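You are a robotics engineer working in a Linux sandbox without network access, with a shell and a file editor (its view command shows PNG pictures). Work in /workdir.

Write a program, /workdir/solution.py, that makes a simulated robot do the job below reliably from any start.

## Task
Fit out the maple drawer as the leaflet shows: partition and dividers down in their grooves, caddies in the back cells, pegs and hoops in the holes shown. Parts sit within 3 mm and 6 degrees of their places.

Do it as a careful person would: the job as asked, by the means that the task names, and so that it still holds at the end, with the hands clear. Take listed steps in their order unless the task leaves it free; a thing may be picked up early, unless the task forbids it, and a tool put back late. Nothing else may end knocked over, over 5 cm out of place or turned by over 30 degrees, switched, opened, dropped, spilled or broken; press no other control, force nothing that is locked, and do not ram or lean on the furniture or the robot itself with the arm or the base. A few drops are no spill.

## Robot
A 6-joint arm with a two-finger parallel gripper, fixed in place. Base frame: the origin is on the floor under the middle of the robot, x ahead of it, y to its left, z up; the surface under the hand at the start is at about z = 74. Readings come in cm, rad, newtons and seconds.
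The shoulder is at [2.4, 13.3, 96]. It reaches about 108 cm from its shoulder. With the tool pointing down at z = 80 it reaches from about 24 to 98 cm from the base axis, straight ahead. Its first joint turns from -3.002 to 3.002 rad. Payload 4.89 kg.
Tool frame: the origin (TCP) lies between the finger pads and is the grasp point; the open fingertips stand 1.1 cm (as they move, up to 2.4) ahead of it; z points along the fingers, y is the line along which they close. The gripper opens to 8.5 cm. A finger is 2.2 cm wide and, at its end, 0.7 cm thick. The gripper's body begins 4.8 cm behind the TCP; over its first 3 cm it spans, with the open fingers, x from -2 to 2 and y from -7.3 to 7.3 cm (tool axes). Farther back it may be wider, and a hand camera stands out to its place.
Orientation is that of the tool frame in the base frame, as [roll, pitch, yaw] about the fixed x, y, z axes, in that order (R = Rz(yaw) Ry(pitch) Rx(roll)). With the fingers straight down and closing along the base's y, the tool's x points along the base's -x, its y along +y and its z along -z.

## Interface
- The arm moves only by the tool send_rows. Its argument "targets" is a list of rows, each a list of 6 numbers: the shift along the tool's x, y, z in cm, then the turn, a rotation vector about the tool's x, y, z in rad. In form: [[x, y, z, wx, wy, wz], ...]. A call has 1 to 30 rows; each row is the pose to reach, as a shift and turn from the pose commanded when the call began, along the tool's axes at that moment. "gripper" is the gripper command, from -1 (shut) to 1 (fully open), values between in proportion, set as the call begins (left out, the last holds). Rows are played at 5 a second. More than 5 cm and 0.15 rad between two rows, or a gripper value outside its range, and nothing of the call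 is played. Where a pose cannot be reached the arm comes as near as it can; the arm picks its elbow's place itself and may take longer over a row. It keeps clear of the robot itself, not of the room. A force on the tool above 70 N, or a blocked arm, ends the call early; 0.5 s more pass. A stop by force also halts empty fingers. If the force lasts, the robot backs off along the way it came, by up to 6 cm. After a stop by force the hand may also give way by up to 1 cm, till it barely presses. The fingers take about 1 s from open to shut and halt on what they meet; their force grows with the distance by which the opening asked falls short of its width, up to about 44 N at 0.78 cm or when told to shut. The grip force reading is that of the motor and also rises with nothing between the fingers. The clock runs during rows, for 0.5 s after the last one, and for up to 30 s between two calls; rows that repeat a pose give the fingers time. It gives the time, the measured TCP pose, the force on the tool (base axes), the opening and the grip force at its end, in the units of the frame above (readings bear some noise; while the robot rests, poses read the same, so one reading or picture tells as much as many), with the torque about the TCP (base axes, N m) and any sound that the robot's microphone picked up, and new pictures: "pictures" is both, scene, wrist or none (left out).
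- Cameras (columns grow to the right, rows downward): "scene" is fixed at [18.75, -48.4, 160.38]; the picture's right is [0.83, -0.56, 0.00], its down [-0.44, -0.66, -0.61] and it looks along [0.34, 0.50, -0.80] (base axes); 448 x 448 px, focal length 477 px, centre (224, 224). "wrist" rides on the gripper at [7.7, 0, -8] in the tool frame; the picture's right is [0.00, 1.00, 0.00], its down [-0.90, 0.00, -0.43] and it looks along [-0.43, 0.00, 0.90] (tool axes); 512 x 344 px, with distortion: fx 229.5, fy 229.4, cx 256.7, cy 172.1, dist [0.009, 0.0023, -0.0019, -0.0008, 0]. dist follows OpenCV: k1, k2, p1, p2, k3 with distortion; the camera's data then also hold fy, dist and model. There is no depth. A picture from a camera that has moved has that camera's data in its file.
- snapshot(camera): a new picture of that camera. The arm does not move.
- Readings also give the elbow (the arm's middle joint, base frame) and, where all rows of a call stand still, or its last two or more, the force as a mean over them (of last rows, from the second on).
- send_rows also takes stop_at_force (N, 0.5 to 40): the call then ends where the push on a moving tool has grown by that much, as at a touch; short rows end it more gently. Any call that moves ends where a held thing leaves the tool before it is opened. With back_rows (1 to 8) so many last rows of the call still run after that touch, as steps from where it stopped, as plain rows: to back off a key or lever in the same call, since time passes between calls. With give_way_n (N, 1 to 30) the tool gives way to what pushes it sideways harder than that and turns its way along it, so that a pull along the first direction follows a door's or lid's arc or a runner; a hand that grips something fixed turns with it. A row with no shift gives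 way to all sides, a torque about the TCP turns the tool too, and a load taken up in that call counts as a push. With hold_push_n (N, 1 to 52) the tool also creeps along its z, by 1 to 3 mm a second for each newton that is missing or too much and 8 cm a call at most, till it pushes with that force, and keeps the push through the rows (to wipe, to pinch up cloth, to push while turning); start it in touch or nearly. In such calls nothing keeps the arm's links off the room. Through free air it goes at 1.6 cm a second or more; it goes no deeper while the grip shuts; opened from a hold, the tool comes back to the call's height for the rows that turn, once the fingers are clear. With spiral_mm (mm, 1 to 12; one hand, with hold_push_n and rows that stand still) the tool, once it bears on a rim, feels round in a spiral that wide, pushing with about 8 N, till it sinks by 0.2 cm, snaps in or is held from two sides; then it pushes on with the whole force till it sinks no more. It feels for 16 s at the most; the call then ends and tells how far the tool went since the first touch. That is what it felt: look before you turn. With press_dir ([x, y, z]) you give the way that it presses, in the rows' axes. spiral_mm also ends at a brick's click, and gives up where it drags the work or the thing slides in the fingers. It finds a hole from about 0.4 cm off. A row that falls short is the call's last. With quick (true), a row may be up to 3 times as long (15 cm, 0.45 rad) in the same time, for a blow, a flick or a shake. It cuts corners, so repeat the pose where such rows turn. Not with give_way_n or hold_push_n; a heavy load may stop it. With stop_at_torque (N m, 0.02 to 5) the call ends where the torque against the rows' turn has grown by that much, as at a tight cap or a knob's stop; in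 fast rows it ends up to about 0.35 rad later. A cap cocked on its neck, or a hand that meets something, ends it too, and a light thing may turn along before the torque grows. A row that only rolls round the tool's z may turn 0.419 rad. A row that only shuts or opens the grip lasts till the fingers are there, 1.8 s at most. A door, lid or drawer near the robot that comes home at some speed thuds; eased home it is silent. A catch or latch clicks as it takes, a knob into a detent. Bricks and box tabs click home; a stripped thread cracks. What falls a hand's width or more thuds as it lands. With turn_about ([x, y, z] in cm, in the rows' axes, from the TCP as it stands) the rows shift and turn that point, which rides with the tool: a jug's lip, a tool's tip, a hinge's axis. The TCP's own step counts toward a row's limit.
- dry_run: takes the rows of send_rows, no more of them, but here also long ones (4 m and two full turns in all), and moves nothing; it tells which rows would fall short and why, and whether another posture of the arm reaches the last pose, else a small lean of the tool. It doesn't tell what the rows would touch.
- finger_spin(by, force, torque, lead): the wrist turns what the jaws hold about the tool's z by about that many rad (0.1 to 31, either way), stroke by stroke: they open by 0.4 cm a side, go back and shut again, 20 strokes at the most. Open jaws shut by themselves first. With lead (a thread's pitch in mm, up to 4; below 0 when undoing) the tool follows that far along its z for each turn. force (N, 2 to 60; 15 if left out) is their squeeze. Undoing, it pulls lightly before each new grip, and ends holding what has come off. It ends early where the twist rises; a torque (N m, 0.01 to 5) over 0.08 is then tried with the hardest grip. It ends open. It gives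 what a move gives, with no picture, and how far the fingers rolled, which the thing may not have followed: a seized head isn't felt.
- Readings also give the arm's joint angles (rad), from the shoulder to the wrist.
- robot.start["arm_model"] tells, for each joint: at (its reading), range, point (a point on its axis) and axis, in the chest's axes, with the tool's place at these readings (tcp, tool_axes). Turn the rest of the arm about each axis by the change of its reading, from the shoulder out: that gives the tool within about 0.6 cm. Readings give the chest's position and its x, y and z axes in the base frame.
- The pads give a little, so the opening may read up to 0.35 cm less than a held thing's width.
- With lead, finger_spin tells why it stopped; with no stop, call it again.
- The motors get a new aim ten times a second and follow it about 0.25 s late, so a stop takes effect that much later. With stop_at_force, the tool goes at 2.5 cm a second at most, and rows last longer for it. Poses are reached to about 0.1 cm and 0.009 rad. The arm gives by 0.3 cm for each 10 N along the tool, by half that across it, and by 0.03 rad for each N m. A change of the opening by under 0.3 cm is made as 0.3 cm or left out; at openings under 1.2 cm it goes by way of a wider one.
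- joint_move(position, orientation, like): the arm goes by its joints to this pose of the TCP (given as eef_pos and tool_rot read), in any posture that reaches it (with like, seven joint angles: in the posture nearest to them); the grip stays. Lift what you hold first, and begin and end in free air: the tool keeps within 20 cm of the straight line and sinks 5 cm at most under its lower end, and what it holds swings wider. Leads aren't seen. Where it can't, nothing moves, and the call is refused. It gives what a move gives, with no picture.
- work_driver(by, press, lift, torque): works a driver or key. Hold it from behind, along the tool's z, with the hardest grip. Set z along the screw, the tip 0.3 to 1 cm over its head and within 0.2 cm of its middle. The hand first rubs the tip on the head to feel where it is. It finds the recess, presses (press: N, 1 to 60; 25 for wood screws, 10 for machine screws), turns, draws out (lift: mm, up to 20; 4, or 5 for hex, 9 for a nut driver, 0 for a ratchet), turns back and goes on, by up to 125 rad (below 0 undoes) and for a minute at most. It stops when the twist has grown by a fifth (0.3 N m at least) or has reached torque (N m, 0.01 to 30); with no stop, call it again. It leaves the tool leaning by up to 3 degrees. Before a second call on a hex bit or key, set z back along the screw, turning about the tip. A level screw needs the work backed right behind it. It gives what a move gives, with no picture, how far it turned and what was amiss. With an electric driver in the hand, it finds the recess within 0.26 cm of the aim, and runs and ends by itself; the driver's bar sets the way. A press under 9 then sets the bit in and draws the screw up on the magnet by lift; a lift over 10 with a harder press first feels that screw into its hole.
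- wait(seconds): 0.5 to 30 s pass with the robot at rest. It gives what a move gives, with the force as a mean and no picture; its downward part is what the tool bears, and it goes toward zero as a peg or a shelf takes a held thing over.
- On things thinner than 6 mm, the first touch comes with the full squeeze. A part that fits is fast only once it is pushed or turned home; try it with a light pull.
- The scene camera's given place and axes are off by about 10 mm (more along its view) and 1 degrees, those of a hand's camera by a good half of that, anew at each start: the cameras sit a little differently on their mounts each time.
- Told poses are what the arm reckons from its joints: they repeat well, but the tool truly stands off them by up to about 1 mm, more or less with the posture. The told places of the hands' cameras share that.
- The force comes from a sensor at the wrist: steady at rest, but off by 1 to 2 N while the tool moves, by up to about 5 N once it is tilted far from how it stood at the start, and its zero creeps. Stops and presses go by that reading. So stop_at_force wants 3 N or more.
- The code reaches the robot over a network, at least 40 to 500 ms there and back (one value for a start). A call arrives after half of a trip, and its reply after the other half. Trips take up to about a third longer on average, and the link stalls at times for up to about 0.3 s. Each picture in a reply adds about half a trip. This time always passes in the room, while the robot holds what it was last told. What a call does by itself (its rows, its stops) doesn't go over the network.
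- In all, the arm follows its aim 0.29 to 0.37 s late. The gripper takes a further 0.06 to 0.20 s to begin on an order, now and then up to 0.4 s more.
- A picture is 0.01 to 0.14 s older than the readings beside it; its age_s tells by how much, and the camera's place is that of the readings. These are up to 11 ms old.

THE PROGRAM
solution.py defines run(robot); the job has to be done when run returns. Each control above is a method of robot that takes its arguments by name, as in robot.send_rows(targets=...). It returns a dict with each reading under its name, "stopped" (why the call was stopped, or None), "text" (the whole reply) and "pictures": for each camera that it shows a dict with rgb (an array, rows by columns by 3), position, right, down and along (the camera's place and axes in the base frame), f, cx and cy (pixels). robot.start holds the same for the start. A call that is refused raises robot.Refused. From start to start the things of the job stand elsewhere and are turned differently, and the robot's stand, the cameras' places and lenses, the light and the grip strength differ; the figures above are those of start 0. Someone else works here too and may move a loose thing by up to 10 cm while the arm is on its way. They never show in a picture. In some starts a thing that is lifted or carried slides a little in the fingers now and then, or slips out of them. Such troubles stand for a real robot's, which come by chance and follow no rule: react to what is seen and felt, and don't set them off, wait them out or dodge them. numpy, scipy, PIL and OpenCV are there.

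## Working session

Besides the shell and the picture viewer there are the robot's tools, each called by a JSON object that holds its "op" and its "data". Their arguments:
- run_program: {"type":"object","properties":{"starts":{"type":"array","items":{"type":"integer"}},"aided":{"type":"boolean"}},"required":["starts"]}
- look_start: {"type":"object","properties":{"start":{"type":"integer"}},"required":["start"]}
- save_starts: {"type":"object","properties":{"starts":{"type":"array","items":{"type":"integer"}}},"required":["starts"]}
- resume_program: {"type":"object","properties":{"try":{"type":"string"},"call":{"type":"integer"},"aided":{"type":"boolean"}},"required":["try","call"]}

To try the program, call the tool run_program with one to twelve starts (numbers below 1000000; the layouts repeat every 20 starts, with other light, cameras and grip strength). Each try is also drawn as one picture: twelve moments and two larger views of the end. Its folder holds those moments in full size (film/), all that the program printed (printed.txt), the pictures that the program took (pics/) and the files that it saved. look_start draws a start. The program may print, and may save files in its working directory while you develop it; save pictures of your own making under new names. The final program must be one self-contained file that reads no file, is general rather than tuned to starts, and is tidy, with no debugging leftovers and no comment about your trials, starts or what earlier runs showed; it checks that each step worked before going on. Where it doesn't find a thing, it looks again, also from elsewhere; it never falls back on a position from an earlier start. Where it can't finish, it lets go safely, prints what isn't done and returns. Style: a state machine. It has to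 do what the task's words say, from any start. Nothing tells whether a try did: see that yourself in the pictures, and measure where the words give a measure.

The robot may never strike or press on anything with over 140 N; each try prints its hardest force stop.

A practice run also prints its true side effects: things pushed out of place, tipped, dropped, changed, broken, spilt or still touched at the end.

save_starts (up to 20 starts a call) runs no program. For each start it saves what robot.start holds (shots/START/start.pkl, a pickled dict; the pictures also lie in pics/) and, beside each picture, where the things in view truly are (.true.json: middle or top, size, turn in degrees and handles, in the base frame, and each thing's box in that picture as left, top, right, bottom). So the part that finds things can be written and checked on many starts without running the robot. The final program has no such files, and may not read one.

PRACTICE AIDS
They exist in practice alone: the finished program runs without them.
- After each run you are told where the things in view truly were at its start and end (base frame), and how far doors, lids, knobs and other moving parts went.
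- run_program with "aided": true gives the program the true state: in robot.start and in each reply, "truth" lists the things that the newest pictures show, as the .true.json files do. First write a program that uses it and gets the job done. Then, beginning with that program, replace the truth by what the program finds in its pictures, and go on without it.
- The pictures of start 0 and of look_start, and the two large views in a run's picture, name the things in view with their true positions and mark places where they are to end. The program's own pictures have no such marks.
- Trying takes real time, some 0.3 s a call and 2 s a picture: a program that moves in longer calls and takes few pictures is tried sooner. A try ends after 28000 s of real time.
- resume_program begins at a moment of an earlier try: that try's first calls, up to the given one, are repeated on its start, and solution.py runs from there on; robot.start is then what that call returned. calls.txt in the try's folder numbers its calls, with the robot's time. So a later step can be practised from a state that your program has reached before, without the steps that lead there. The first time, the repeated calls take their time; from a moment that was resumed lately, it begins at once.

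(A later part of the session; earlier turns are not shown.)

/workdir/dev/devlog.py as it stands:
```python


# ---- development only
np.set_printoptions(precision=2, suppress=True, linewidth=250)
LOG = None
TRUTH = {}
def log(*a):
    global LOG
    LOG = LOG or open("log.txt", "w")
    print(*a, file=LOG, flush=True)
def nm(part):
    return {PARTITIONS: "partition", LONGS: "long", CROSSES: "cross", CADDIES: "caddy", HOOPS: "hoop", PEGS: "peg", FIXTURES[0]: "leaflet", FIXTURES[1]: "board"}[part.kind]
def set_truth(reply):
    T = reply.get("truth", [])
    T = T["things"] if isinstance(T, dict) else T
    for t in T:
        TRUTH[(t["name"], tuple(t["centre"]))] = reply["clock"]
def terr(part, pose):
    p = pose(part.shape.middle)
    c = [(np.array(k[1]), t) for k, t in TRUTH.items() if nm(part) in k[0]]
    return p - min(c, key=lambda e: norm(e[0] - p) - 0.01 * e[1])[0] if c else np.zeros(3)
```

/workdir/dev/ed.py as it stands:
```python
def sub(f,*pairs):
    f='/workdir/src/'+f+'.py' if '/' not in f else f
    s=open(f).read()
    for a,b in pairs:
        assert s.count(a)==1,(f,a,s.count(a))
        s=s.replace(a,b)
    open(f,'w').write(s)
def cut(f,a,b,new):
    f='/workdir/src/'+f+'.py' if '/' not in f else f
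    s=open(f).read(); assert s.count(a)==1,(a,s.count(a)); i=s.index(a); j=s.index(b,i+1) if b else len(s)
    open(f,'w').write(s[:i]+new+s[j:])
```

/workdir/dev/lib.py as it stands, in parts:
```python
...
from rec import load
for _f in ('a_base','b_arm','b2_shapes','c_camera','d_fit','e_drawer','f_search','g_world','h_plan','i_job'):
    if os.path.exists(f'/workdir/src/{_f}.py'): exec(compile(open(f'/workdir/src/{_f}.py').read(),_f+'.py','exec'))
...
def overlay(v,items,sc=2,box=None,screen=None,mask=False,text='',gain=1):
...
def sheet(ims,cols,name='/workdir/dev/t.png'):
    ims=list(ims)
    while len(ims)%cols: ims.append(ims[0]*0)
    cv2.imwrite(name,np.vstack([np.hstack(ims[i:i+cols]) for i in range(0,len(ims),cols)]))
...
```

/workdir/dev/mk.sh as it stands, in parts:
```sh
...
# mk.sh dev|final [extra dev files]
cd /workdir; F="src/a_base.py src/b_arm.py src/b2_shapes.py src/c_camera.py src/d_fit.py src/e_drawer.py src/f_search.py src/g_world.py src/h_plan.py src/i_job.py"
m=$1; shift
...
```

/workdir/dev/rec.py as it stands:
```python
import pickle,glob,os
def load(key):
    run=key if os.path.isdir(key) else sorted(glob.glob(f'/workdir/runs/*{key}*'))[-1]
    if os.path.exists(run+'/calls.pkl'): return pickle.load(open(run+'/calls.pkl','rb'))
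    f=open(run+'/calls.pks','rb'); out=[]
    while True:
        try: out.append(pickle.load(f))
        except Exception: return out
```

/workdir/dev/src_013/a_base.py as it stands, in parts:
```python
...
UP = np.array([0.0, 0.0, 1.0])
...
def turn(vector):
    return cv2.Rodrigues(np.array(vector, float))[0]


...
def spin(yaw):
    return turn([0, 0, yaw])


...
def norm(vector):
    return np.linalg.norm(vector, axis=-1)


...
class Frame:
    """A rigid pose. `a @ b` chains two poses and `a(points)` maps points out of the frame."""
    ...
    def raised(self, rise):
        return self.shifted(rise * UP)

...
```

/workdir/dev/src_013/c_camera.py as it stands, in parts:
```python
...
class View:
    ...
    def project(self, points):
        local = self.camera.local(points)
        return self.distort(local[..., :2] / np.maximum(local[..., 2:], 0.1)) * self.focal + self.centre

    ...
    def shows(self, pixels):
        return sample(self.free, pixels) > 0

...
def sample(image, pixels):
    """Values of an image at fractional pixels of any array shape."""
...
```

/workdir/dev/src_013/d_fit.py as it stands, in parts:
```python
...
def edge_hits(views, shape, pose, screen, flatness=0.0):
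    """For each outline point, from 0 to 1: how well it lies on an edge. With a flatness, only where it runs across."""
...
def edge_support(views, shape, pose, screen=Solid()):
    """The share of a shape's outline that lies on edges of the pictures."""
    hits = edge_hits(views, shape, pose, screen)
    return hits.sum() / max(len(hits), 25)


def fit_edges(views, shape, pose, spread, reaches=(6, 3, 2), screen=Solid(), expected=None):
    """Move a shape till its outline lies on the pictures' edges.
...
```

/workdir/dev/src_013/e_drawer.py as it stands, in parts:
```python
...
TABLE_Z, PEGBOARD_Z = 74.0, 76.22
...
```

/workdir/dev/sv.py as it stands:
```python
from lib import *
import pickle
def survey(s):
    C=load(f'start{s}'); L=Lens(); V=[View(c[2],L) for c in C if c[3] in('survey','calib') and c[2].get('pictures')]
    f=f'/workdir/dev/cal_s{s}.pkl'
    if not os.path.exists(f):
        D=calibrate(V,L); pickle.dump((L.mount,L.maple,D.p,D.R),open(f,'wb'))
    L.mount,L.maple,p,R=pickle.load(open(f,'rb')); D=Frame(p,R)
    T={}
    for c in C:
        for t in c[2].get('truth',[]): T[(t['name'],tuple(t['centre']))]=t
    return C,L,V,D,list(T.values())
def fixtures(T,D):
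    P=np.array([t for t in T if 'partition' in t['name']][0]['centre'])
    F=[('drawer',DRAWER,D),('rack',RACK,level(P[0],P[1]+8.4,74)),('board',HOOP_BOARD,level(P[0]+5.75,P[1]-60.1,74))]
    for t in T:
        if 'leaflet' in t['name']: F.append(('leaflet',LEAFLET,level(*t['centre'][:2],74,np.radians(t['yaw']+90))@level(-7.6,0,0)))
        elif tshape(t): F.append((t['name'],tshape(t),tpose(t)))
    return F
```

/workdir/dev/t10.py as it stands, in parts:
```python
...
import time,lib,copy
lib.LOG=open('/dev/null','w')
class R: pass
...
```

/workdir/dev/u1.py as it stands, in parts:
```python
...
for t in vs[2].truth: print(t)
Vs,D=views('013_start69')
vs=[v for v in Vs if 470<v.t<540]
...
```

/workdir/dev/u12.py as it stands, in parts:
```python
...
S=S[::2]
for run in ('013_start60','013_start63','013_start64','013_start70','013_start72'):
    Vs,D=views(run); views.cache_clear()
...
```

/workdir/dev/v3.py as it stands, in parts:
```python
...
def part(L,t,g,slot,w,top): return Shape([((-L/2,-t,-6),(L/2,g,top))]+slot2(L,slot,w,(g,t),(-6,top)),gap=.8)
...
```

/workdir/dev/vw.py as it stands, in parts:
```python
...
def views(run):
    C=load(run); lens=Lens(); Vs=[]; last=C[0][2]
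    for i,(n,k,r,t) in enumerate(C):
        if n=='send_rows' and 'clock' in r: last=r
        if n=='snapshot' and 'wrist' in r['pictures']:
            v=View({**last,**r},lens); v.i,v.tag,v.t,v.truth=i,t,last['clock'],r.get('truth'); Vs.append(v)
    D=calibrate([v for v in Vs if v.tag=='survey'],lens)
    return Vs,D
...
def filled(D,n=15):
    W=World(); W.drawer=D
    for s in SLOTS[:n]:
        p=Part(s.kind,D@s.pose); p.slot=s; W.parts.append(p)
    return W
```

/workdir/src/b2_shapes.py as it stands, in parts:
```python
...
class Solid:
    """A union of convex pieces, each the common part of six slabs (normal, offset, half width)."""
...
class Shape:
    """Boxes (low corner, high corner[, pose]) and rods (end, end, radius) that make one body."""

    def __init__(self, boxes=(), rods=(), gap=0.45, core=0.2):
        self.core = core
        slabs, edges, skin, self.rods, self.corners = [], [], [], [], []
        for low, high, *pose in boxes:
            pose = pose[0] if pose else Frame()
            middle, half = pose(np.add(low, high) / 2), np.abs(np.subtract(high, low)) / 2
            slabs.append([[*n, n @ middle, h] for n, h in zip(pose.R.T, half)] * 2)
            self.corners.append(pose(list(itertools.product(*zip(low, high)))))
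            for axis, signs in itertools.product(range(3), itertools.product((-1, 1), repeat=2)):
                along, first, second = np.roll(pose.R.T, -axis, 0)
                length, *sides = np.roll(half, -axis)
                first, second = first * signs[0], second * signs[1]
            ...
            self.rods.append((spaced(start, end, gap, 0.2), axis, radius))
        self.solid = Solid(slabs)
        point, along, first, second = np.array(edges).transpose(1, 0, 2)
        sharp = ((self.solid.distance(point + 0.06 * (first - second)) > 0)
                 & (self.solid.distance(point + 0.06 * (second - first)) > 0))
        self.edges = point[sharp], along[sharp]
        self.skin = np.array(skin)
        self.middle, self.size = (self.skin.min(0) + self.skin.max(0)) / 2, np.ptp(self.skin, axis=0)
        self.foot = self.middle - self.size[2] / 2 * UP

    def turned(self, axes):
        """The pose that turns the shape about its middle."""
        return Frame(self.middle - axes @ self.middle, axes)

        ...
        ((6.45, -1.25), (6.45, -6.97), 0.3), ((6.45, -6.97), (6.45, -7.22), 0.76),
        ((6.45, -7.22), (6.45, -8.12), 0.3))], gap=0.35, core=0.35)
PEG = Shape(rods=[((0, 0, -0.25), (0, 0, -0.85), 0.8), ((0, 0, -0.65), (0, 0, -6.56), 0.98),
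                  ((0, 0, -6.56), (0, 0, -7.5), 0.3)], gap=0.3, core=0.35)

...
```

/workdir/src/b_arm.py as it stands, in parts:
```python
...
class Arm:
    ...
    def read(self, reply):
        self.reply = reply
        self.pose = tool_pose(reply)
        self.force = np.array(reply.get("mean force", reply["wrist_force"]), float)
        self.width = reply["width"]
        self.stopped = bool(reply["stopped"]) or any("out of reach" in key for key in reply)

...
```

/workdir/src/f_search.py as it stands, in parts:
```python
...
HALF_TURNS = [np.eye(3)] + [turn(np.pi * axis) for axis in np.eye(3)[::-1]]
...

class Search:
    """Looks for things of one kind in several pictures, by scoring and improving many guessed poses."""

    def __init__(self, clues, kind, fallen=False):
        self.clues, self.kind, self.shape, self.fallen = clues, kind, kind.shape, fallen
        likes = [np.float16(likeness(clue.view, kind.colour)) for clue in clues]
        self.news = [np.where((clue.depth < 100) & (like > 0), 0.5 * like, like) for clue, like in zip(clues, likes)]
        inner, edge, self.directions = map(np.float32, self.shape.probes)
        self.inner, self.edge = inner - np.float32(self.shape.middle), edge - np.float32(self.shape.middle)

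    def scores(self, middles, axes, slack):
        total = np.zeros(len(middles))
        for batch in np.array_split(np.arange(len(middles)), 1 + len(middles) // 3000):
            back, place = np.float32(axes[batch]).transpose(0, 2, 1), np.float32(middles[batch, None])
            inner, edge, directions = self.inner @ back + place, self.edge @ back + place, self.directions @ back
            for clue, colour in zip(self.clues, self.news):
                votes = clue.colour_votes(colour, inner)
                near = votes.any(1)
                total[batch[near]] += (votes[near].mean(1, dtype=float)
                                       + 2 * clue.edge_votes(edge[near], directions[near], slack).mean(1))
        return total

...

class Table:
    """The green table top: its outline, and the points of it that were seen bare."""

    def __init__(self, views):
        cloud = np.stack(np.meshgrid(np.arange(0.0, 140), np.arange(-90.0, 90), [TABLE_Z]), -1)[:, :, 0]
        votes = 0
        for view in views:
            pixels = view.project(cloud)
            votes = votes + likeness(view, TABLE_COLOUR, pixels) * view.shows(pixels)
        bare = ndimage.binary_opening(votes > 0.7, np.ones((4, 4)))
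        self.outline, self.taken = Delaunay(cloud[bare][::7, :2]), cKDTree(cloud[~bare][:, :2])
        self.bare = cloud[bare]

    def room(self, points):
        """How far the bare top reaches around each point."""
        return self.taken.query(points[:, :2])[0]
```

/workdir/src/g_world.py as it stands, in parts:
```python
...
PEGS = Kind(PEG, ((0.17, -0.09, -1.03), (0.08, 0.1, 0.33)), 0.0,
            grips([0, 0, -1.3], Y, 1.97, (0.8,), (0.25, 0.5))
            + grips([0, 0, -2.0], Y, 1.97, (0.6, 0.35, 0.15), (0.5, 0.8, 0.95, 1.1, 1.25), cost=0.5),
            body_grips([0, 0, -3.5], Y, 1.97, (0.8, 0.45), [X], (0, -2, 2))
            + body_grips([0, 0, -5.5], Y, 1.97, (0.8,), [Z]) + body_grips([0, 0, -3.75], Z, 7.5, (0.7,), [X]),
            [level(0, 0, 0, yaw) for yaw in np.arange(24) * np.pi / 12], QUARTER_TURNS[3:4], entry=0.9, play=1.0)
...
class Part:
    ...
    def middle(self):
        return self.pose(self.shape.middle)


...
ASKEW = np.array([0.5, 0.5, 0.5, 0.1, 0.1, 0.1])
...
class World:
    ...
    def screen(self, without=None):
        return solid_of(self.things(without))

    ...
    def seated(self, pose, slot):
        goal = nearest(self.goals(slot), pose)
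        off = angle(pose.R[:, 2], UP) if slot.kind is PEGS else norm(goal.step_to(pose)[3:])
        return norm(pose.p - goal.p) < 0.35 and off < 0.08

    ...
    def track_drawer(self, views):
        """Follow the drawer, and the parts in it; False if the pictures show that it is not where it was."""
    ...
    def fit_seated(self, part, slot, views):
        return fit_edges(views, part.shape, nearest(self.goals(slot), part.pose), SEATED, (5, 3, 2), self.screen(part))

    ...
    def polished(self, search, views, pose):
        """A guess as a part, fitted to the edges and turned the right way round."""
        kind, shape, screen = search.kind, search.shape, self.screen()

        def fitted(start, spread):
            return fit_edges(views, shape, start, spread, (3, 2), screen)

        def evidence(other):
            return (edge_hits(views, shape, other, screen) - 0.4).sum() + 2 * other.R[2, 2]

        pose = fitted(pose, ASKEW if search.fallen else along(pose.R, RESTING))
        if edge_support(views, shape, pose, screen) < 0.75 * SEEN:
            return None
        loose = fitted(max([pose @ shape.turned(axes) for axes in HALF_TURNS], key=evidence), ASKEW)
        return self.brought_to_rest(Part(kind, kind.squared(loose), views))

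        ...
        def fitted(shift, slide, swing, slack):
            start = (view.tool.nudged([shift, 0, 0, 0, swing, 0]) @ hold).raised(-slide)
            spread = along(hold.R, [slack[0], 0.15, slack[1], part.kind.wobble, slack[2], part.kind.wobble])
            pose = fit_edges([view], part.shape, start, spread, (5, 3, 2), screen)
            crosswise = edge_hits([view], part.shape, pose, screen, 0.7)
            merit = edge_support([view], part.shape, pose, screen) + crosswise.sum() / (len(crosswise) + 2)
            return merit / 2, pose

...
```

```bash
cd /workdir && cat dev/vw.py; cat > dev/v6.py <<'E'
import sys; sys.path[:0]=['/workdir/dev']
from vw import *
ims=[]
def crop(v,p,n=45,sc=3,text=''):
    c=v.project(np.array(p)); return overlay(v,[],sc,(c[0]-n,c[1]-n,2*n,2*n),text=text)
Vs,D=views('014_start74')
for t,p in ((680,[63.2,-1.5,77.3]),(723,[63.2,-1.5,77.3]),(735,[63.2,-1.5,77.3]),(764,[50.6,-49.6,75]),(842,[50.6,-49.6,75]),(851,[50.6,-49.6,75]),(860,[50.6,-49.6,75]),(868,[50.6,-49.6,75]),(879,[50.6,-49.6,75]),(925,[53.9,2,80]),(935,[53.9,2,80]),(940,[53.9,2,80])):
    v=min(Vs,key=lambda v:abs(v.t-t)); ims.append(crop(v,p,60,2.5,'%d'%v.t))
sheet(ims,4)
E
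python dev/v6.py
```

```text
from lib import *
import functools
@functools.lru_cache(None)
def views(run):
    C=load(run); lens=Lens(); Vs=[]; last=C[0][2]
    for i,(n,k,r,t) in enumerate(C):
        if n=='send_rows' and 'clock' in r: last=r
        if n=='snapshot' and 'wrist' in r['pictures']:
            v=View({**last,**r},lens); v.i,v.tag,v.t,v.truth=i,t,last['clock'],r.get('truth'); Vs.append(v)
    D=calibrate([v for v in Vs if v.tag=='survey'],lens)
    return Vs,D
def at(run,t):
    Vs,D=views(run); return min(Vs,key=lambda v:abs(v.t-t))
def filled(D,n=15):
    W=World(); W.drawer=D
    for s in SLOTS[:n]:
        p=Part(s.kind,D@s.pose); p.slot=s; W.parts.append(p)
    return W
```

View /workdir/dev/t.png

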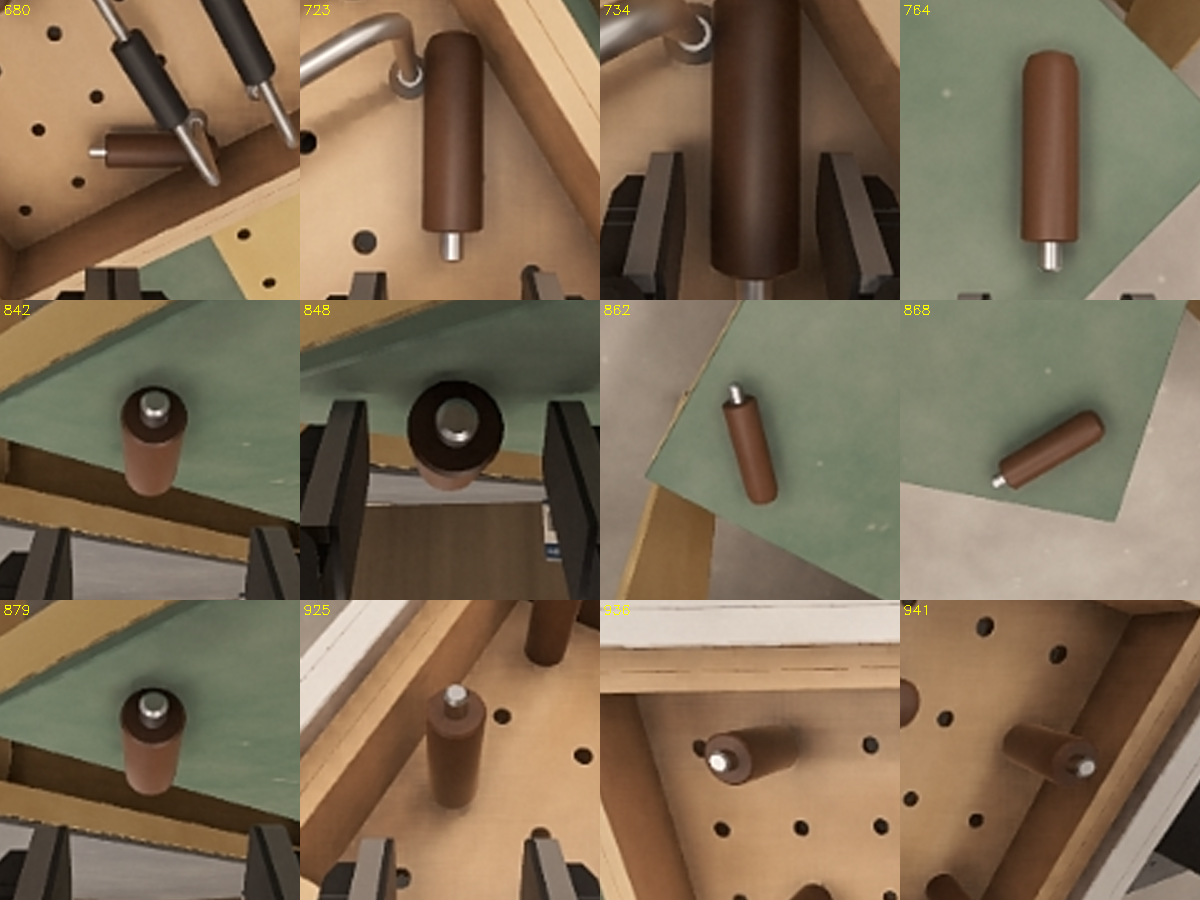

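```bash
cd /workdir && sed -n '346,362p' runs/014_start73/log.txt | sed 's/  */ /g' | grep -v "sits\|  or" | cut -c1-170; sed -n '57,61p' runs/014_start73/log.txt; cat > dev/v7.py <<'E'
import sys; sys.path[:0]=['/workdir/dev']
from vw import *
ims=[]
def crop(v,p,n=45,sc=3,text='',items=[]):
    c=v.project(np.array(p)); return overlay(v,items,sc,(c[0]-n,c[1]-n,2*n,2*n),text=text)
Vs,D=views('014_start73')
S=[v for v in Vs if v.tag=='search']
print([(v.t,v.tag) for v in Vs if v.tag in('search',)][:40])
H=[v for v in S if any('hoop' in t['name'] and t['tilt']>45 for t in v.truth)]
print([t for t in H[0].truth if 'hoop' in t['name'] and t['tilt']>45], H[0].t)
for v in H[:3]: ims.append(crop(v,[79.7,-18.5,76.3],80,2.5,'%d'%v.t))
for v in S[:2]+[[v for v in Vs if v.tag=='approach'][1]]: ims.append(crop(v,[60,38,78],133.4,1.5,'%d'%v.t))
sheet(ims,3)
E
python dev/v7.py
```

```text
 575.8 search hoop [ 76.16 -12.14 92.54] w 0.0
 drawer edges [-0. 0.05 1.3 ] sup 0.94 n 705 [24, 14, 14] [0. 0.01 0.84]
 track leaflet sup 0.93 n 83 step [-0.09 0.02 0.01] 0.016 err [0. 0. 0.]
 track board sup 0.76 n 321 step [-0. 0.01 0.01] 0.002 err [0. 0. 0.]
 or sup 0.87 [-0.02 -0.09 -0.03 0. -0.01 -0.01]
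 or sup 0.68 [ 0.04 -0.04 -0.01 0.01 0. 0.02]
 track hoop sup 0.26 n 455 step [-0.24 -0.07 0. ] 0.017 err [-0.19 0.01 -0.08]
 track hoop sup 0.65 n 607 step [-0.01 0.02 -0. ] 0.003 err [ 0.08 0.13 -0.06]
 or sup 0.78 [ 0.03 0.15 0.1 -0.01 0.01 -0.01]
 find hoop True 0.62,0.90/5.4* 0.58,0.90/5.5* 0.58,0.91/7.1* 0.67,0.61/0.2*
 find hoop True 0.67,0.61/0.2*
 589.7 choose hoop [ 76.05 -16.51 98.93] w 0.0
 chose True True [ 76.01 -17.37 72.51] [0. 0.04 1. ] False 0
 chose True True [ 69.96 -23.99 79.24] [-0. -0.26 0.97] True 0
   chose True False [67.42 38.11 77.91] [ 0.  -0.8  0.6] True 9
 127.7 approach partition [67.26 28.   91.68] w 0.0
   plan cost 10.18 grip [-12.1   0.   -2.5] lean 1.18 open 3.2 roll 0.08
   track partition sup 0.45 n 148 step [-0.03 -0.22  0.35] 0.066 err [-0.01  0.11  0.01]
   LOSE [50.38 41.87 80.66] None None
[(98.5, 'search'), (103.8, 'search'), (109.2, 'search'), (117.4, 'search'), (122.6, 'search'), (127.7, 'search'), (155.6, 'search'), (159.5, 'search'), (163.7, 'search'), (167.1, 'search'), (171.0, 'search'), (174.6, 'search'), (179.1, 'search'), (183.4, 'search'), (210.9, 'search'), (216.3, 'search'), (221.6, 'search'), (263.8, 'search'), (269.2, 'search'), (274.5, 'search'), (279.9, 'search'), (285.1, 'search'), (290.2, 'search'), (297.6, 'search'), (301.6, 'search'), (305.7, 'search'), (308.9, 'search'), (312.8, 'search'), (316.4, 'search'), (320.9, 'search'), (325.2, 'search'), (334.0, 'search'), (339.3, 'search'), (344.7, 'search'), (398.6, 'search'), (404.0, 'search'), (409.3, 'search'), (516.1, 'search'), (521.3, 'search'), (526.4, 'search')]
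[{'name': 'lid hoop', 'centre': [79.7, -18.5, 76.3], 'size': [14.4, 1.5, 8.9], 'yaw': -104.0, 'tilt': 90, 'foot_top_z': [75.6, 77.1]}] 579.0
```

View /workdir/dev/t.png

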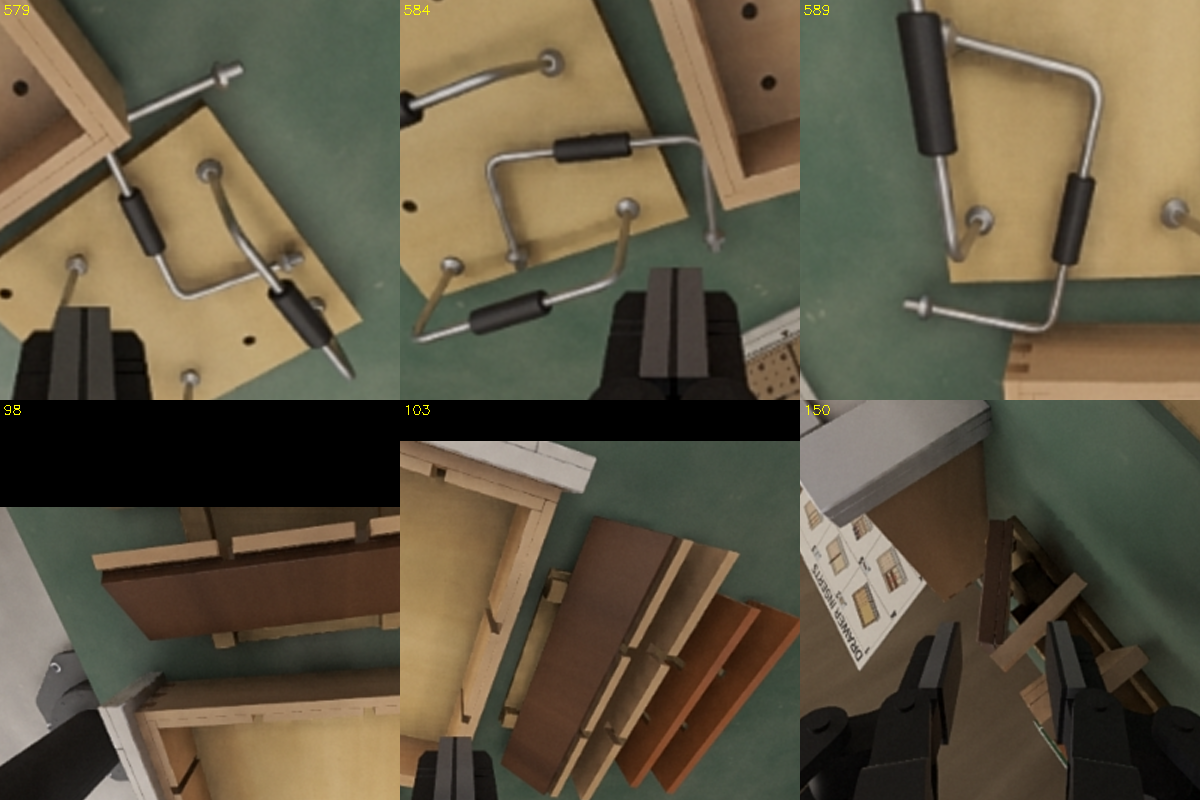

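```bash
cd /workdir && python - <<'E'
import sys; sys.path[:0]=['dev']
from ed import *
sub('b2_shapes',
('''    """Boxes (low corner, high corner[, pose]) and rods (end, end, radius) that make one body."""

    def __init__(self, boxes=(), rods=(), gap=0.45, core=0.2):''','''    """Boxes (low corner, high corner[, pose]) and rods (end, end, radius) that make one body.

    gap: the spacing of points on its edges; core: how deep its colour is sure; pivot: the middle of its thick part.
    """

    def __init__(self, boxes=(), rods=(), gap=0.45, core=0.2, pivot=None):'''),
('''        self.foot = self.middle - self.size[2] / 2 * UP
''','''        self.foot, self.pivot = self.middle - self.size[2] / 2 * UP, np.array(pivot or self.middle)
'''),
('''        """The pose that turns the shape about its middle."""
        return Frame(self.middle - axes @ self.middle, axes)''','''        """The pose that turns the shape about its pivot."""
        return Frame(self.pivot - axes @ self.pivot, axes)'''),
('gap=0.35, core=0.35)','gap=0.35, core=0.35, pivot=(0, 0, 0))'),
('gap=0.3, core=0.35)','gap=0.3, core=0.35, pivot=(0, 0, -3.4))'))
s=open('src/f_search.py').read()
i=s.index('class Search'); j=s.index('class Table')
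t=s[i:j].replace('self.shape.middle','self.shape.pivot').replace('middles','pivots').replace('middle','pivot')
open('src/f_search.py','w').write(s[:i]+t+s[j:])
sub('f_search',('''self.directions @ back
''','''self.directions @ back
            total[batch] = np.minimum(edge[..., 2].min(1) - TABLE_Z + slack, 0)
'''))
E
cat > dev/t12.py <<'E'
# which way round does a lying peg lie
from sv import *
from vw import views
import lib; lib.LOG=open('/dev/null','w')
def test(V,t,name):
    c=np.array(t['centre']); out=[]
    V=[v for v in V if v.shows(v.project(c[None]))[0]]
    if not V: return
    # the true way round: the body's pivot is 0.35 from the true centre toward the head
    p=Frame(c,spin(np.radians(t['yaw'])+np.pi/2)@turn([0,np.pi/2,0]))
    cand=[]
    for y in np.arange(4)*np.pi/2:
        q=Frame(c,spin(y)@p.R)@Frame([0,0,3.75]); f=fit_edges(V,PEG,q,ASKEW,(3,2)); cand.append((edge_support(V,PEG,f),-norm(f.p-q.p),f))
    cand.sort(key=lambda e:-e[0]); f=max(cand[:2],key=lambda e:e[1])[2]
    ev=lambda q:(edge_hits(V,PEG,q,Solid())-.4).sum()
    g=f@PEG.turned(HALF_TURNS[3]); g2=fit_edges(V,PEG,g,ASKEW,(3,2)); f2=g2@PEG.turned(HALF_TURNS[3])
    def pin(q):
        pts=q([[0,0,-6.85],[0,0,-7.05],[0,0,-7.25]]); return np.median([sample(v.colours,v.project(pts))-v.lens.maple for v in V],(0,1))
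    print(name,len(V),'true %.1f flip %.1f | flip fitted %.1f back %.1f'%(ev(f),ev(g),ev(g2),ev(f2)),'pin',pin(f),'other',pin(g),[round(-e[1],2) for e in cand[:2]])
for s in (40,49,55):
    C,L,V,D,T=survey(s)
    for t in T:
        if 'peg' in t['name'] and t['tilt']>45: test(V[:9],t,s)
for run in ('013_start60','013_start69','014_start73','014_start74'):
    Vs,D=views(run)
    for tag,n in (('survey',9),('search',3),('approach',1),('grasp',1)):
        S=[v for v in Vs if v.tag==tag]
        if tag=='survey': S=S[:9]
        for k in range(0,len(S),n):
            G=S[k:k+n]; T={tuple(t['centre']):t for v in G for t in v.truth if 'peg' in t['name'] and t['tilt']>45 and t['centre'][2]<78}
            for t in T.values():
                if n>1 or norm(np.array(t['centre'])-G[0].tool.p)<12: test(G,t,run[4:]+tag+str(G[0].t))
E
python dev/t12.py 2>&1 | cut -c1-200
```

```text
40 4 true 134.4 flip 85.7 | flip fitted 102.7 back 125.5 pin [-0.14  0.2  -0.14] other [-0.17  0.05 -0.52] [np.float64(0.22), np.float64(0.52)]
49 6 true 176.9 flip 121.4 | flip fitted 136.8 back 156.0 pin [-0.12  0.19 -0.24] other [-0.05  0.03 -0.48] [np.float64(0.27), np.float64(0.53)]
55 5 true 15.9 flip -10.4 | flip fitted -8.8 back 11.4 pin [ 0.07  0.08 -0.5 ] other [-0.11  0.01 -0.3 ] [np.float64(0.25), np.float64(0.05)]
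start60survey2.5 4 true 116.9 flip 74.3 | flip fitted 85.9 back 115.8 pin [-0.16  0.21 -0.11] other [-0.1   0.04 -0.58] [np.float64(0.17), np.float64(0.4)]
start60approach438.5 1 true 31.5 flip 15.3 | flip fitted 21.1 back 10.1 pin [ 0.17  0.02 -0.56] other [ 0.04 -0.13 -1.95] [np.float64(0.1), np.float64(0.37)]
start60grasp445.4 1 true 10.1 flip 2.9 | flip fitted 8.3 back 4.1 pin [ 0.17 -0.04 -1.77] other [ 0.06 -0.12 -2.03] [np.float64(0.24), np.float64(0.03)]
start69survey2.7 6 true 179.8 flip 124.8 | flip fitted 151.0 back 156.8 pin [-0.08  0.17 -0.32] other [-0.03  0.03 -0.55] [np.float64(0.19), np.float64(0.43)]
start69approach503.1 1 true 4.6 flip 1.3 | flip fitted 2.7 back 5.6 pin [ 0.21  0.   -0.61] other [-0.12  0.08 -0.71] [np.float64(0.21), np.float64(0.08)]
start69grasp508.4 1 true 9.4 flip 4.2 | flip fitted 4.4 back 10.4 pin [ 0.24 -0.03 -1.06] other [-0.15  0.07 -0.77] [np.float64(0.21), np.float64(0.13)]
start73search876.8 2 true -9.7 flip -14.3 | flip fitted -9.5 back -11.4 pin [-0.24  0.14 -0.21] other [-0.31  0.12 -0.34] [np.float64(0.21), np.float64(0.45)]
start73search935.9 2 true 18.6 flip 8.5 | flip fitted 32.0 back 38.0 pin [ 0.11 -0.01 -0.78] other [-0.29  0.15 -0.4 ] [np.float64(0.14), np.float64(0.09)]
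start73search1104.2 3 true 105.8 flip 107.8 | flip fitted 113.0 back 106.4 pin [-0.09  0.21 -0.16] other [-0.11  0.21 -0.27] [np.float64(0.74), np.float64(0.25)]
start73search1120.9 1 true 38.8 flip 40.1 | flip fitted 41.2 back 35.8 pin [-0.05  0.19 -0.21] other [-0.09  0.19 -0.54] [np.float64(0.19), np.float64(0.53)]
start73search1170.9 3 true 117.0 flip 113.4 | flip fitted 120.3 back 116.9 pin [-0.07  0.2  -0.23] other [-0.11  0.21 -0.32] [np.float64(0.72), np.float64(0.15)]
start73approach1065.2 1 true 11.2 flip 5.5 | flip fitted 5.4 back 10.7 pin [ 0.12  0.03 -0.93] other [-0.32  0.12 -0.52] [np.float64(0.19), np.float64(0.05)]
start73grasp1070.7 1 true 9.2 flip 8.0 | flip fitted 7.8 back 11.8 pin [ 0.1   0.05 -1.18] other [-0.1   0.11 -2.03] [np.float64(0.23), np.float64(0.09)]
start74search669.4 3 true 51.6 flip 34.1 | flip fitted 32.3 back 37.3 pin [-0.12  0.21  0.08] other [ 0.17 -0.09 -0.99] [np.float64(0.14), np.float64(0.37)]
start74search856.8 3 true 92.3 flip 60.6 | flip fitted 57.6 back 73.1 pin [-0.17  0.24  0.06] other [-0.23  0.1  -0.4 ] [np.float64(0.22), np.float64(0.37)]
start74approach723.3 1 true 9.2 flip 6.7 | flip fitted 6.6 back 10.2 pin [ 0.16  0.02 -1.01] other [ 0.04 -0.01 -0.18] [np.float64(0.24), np.float64(0.04)]
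start74approach842.2 1 true 37.3 flip 23.8 | flip fitted 25.0 back 31.4 pin [-0.18  0.2  -0.33] other [ 0.17 -0.01 -0.62] [np.float64(0.16), np.float64(0.3)]
start74approach879.5 1 true 38.8 flip 26.1 | flip fitted 25.0 back 28.2 pin [-0.18  0.19 -0.38] other [ 0.17  0.01 -0.61] [np.float64(0.22), np.float64(0.39)]
start74grasp734.3 1 true 10.9 flip 5.2 | flip fitted 5.1 back 9.3 pin [ 0.14  0.03 -1.12] other [ 0.09 -0.03 -0.93] [np.float64(0.3), np.float64(0.06)]
start74grasp848.8 1 true 11.8 flip -3.2 | flip fitted 3.8 back 5.8 pin [-0.09  0.07 -0.92] other [ 0.19 -0.03 -1.92] [np.float64(0.15), np.float64(0.31)]
start74grasp886.1 1 true 26.0 flip 10.6 | flip fitted 8.0 back 23.6 pin [-0.15  0.14 -0.73] other [ 0.13  0.05 -0.6 ] [np.float64(0.15), np.float64(0.27)]
```

```bash
cd /workdir && python - <<'E'
import sys; sys.path[:0]=['dev']
from ed import *
sub('g_world',
('''        loose = fitted(max([pose @ shape.turned(axes) for axes in HALF_TURNS], key=evidence), ASKEW)
''','''        loose = max((fitted(pose @ shape.turned(axes), ASKEW) for axes in HALF_TURNS), key=evidence)
'''))
E
cat > dev/t13.py <<'E'
from vw import *
import lib; lib.LOG=open('/dev/null','w')
for run in ('014_start74','013_start60','013_start72','013_start63'):
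    Vs,D=views(run); W=filled(D); W.lens=Vs[0].lens
    V=[v for v in Vs if v.tag=='inspect'][:3]; W.track_drawer(V)
    for p in W.parts[8:]:
        sc=W.screen(p); f=W.fit_seated(p,p.slot,V)
        o=[fit_edges(V,p.shape,q,ASKEW,(5,3,2),sc) for q in (f.raised(.5),f@p.shape.turned(HALF_TURNS[3]))]
        if p.kind is PEGS: print(run,nm(p),['%.2f'%edge_support(V,p.shape,q,sc) for q in [f]+o],[W.seated(q,p.slot) for q in o])
E
python dev/t13.py
```

```text
014_start74 peg ['0.83', '0.81', '0.80'] [np.True_, np.False_]
014_start74 peg ['0.80', '0.79', '0.75'] [np.True_, np.False_]
014_start74 peg ['0.71', '0.69', '0.59'] [np.True_, np.False_]
014_start74 peg ['0.52', '0.56', '0.62'] [np.True_, np.False_]
013_start60 peg ['0.81', '0.81', '0.81'] [np.True_, np.False_]
013_start60 peg ['0.82', '0.82', '0.83'] [np.True_, np.False_]
013_start60 peg ['0.70', '0.71', '0.66'] [np.True_, np.False_]
013_start60 peg ['0.69', '0.69', '0.72'] [np.True_, np.False_]
013_start72 peg ['0.79', '0.80', '0.80'] [np.True_, np.False_]
013_start72 peg ['0.83', '0.83', '0.83'] [np.True_, np.False_]
013_start72 peg ['0.73', '0.73', '0.68'] [np.True_, np.False_]
013_start72 peg ['0.76', '0.76', '0.74'] [np.True_, np.False_]
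013_start63 peg ['0.84', '0.84', '0.82'] [np.True_, np.False_]
013_start63 peg ['0.79', '0.79', '0.79'] [np.True_, np.False_]
013_start63 peg ['0.72', '0.73', '0.67'] [np.True_, np.False_]
013_start63 peg ['0.79', '0.80', '0.78'] [np.True_, np.False_]
```

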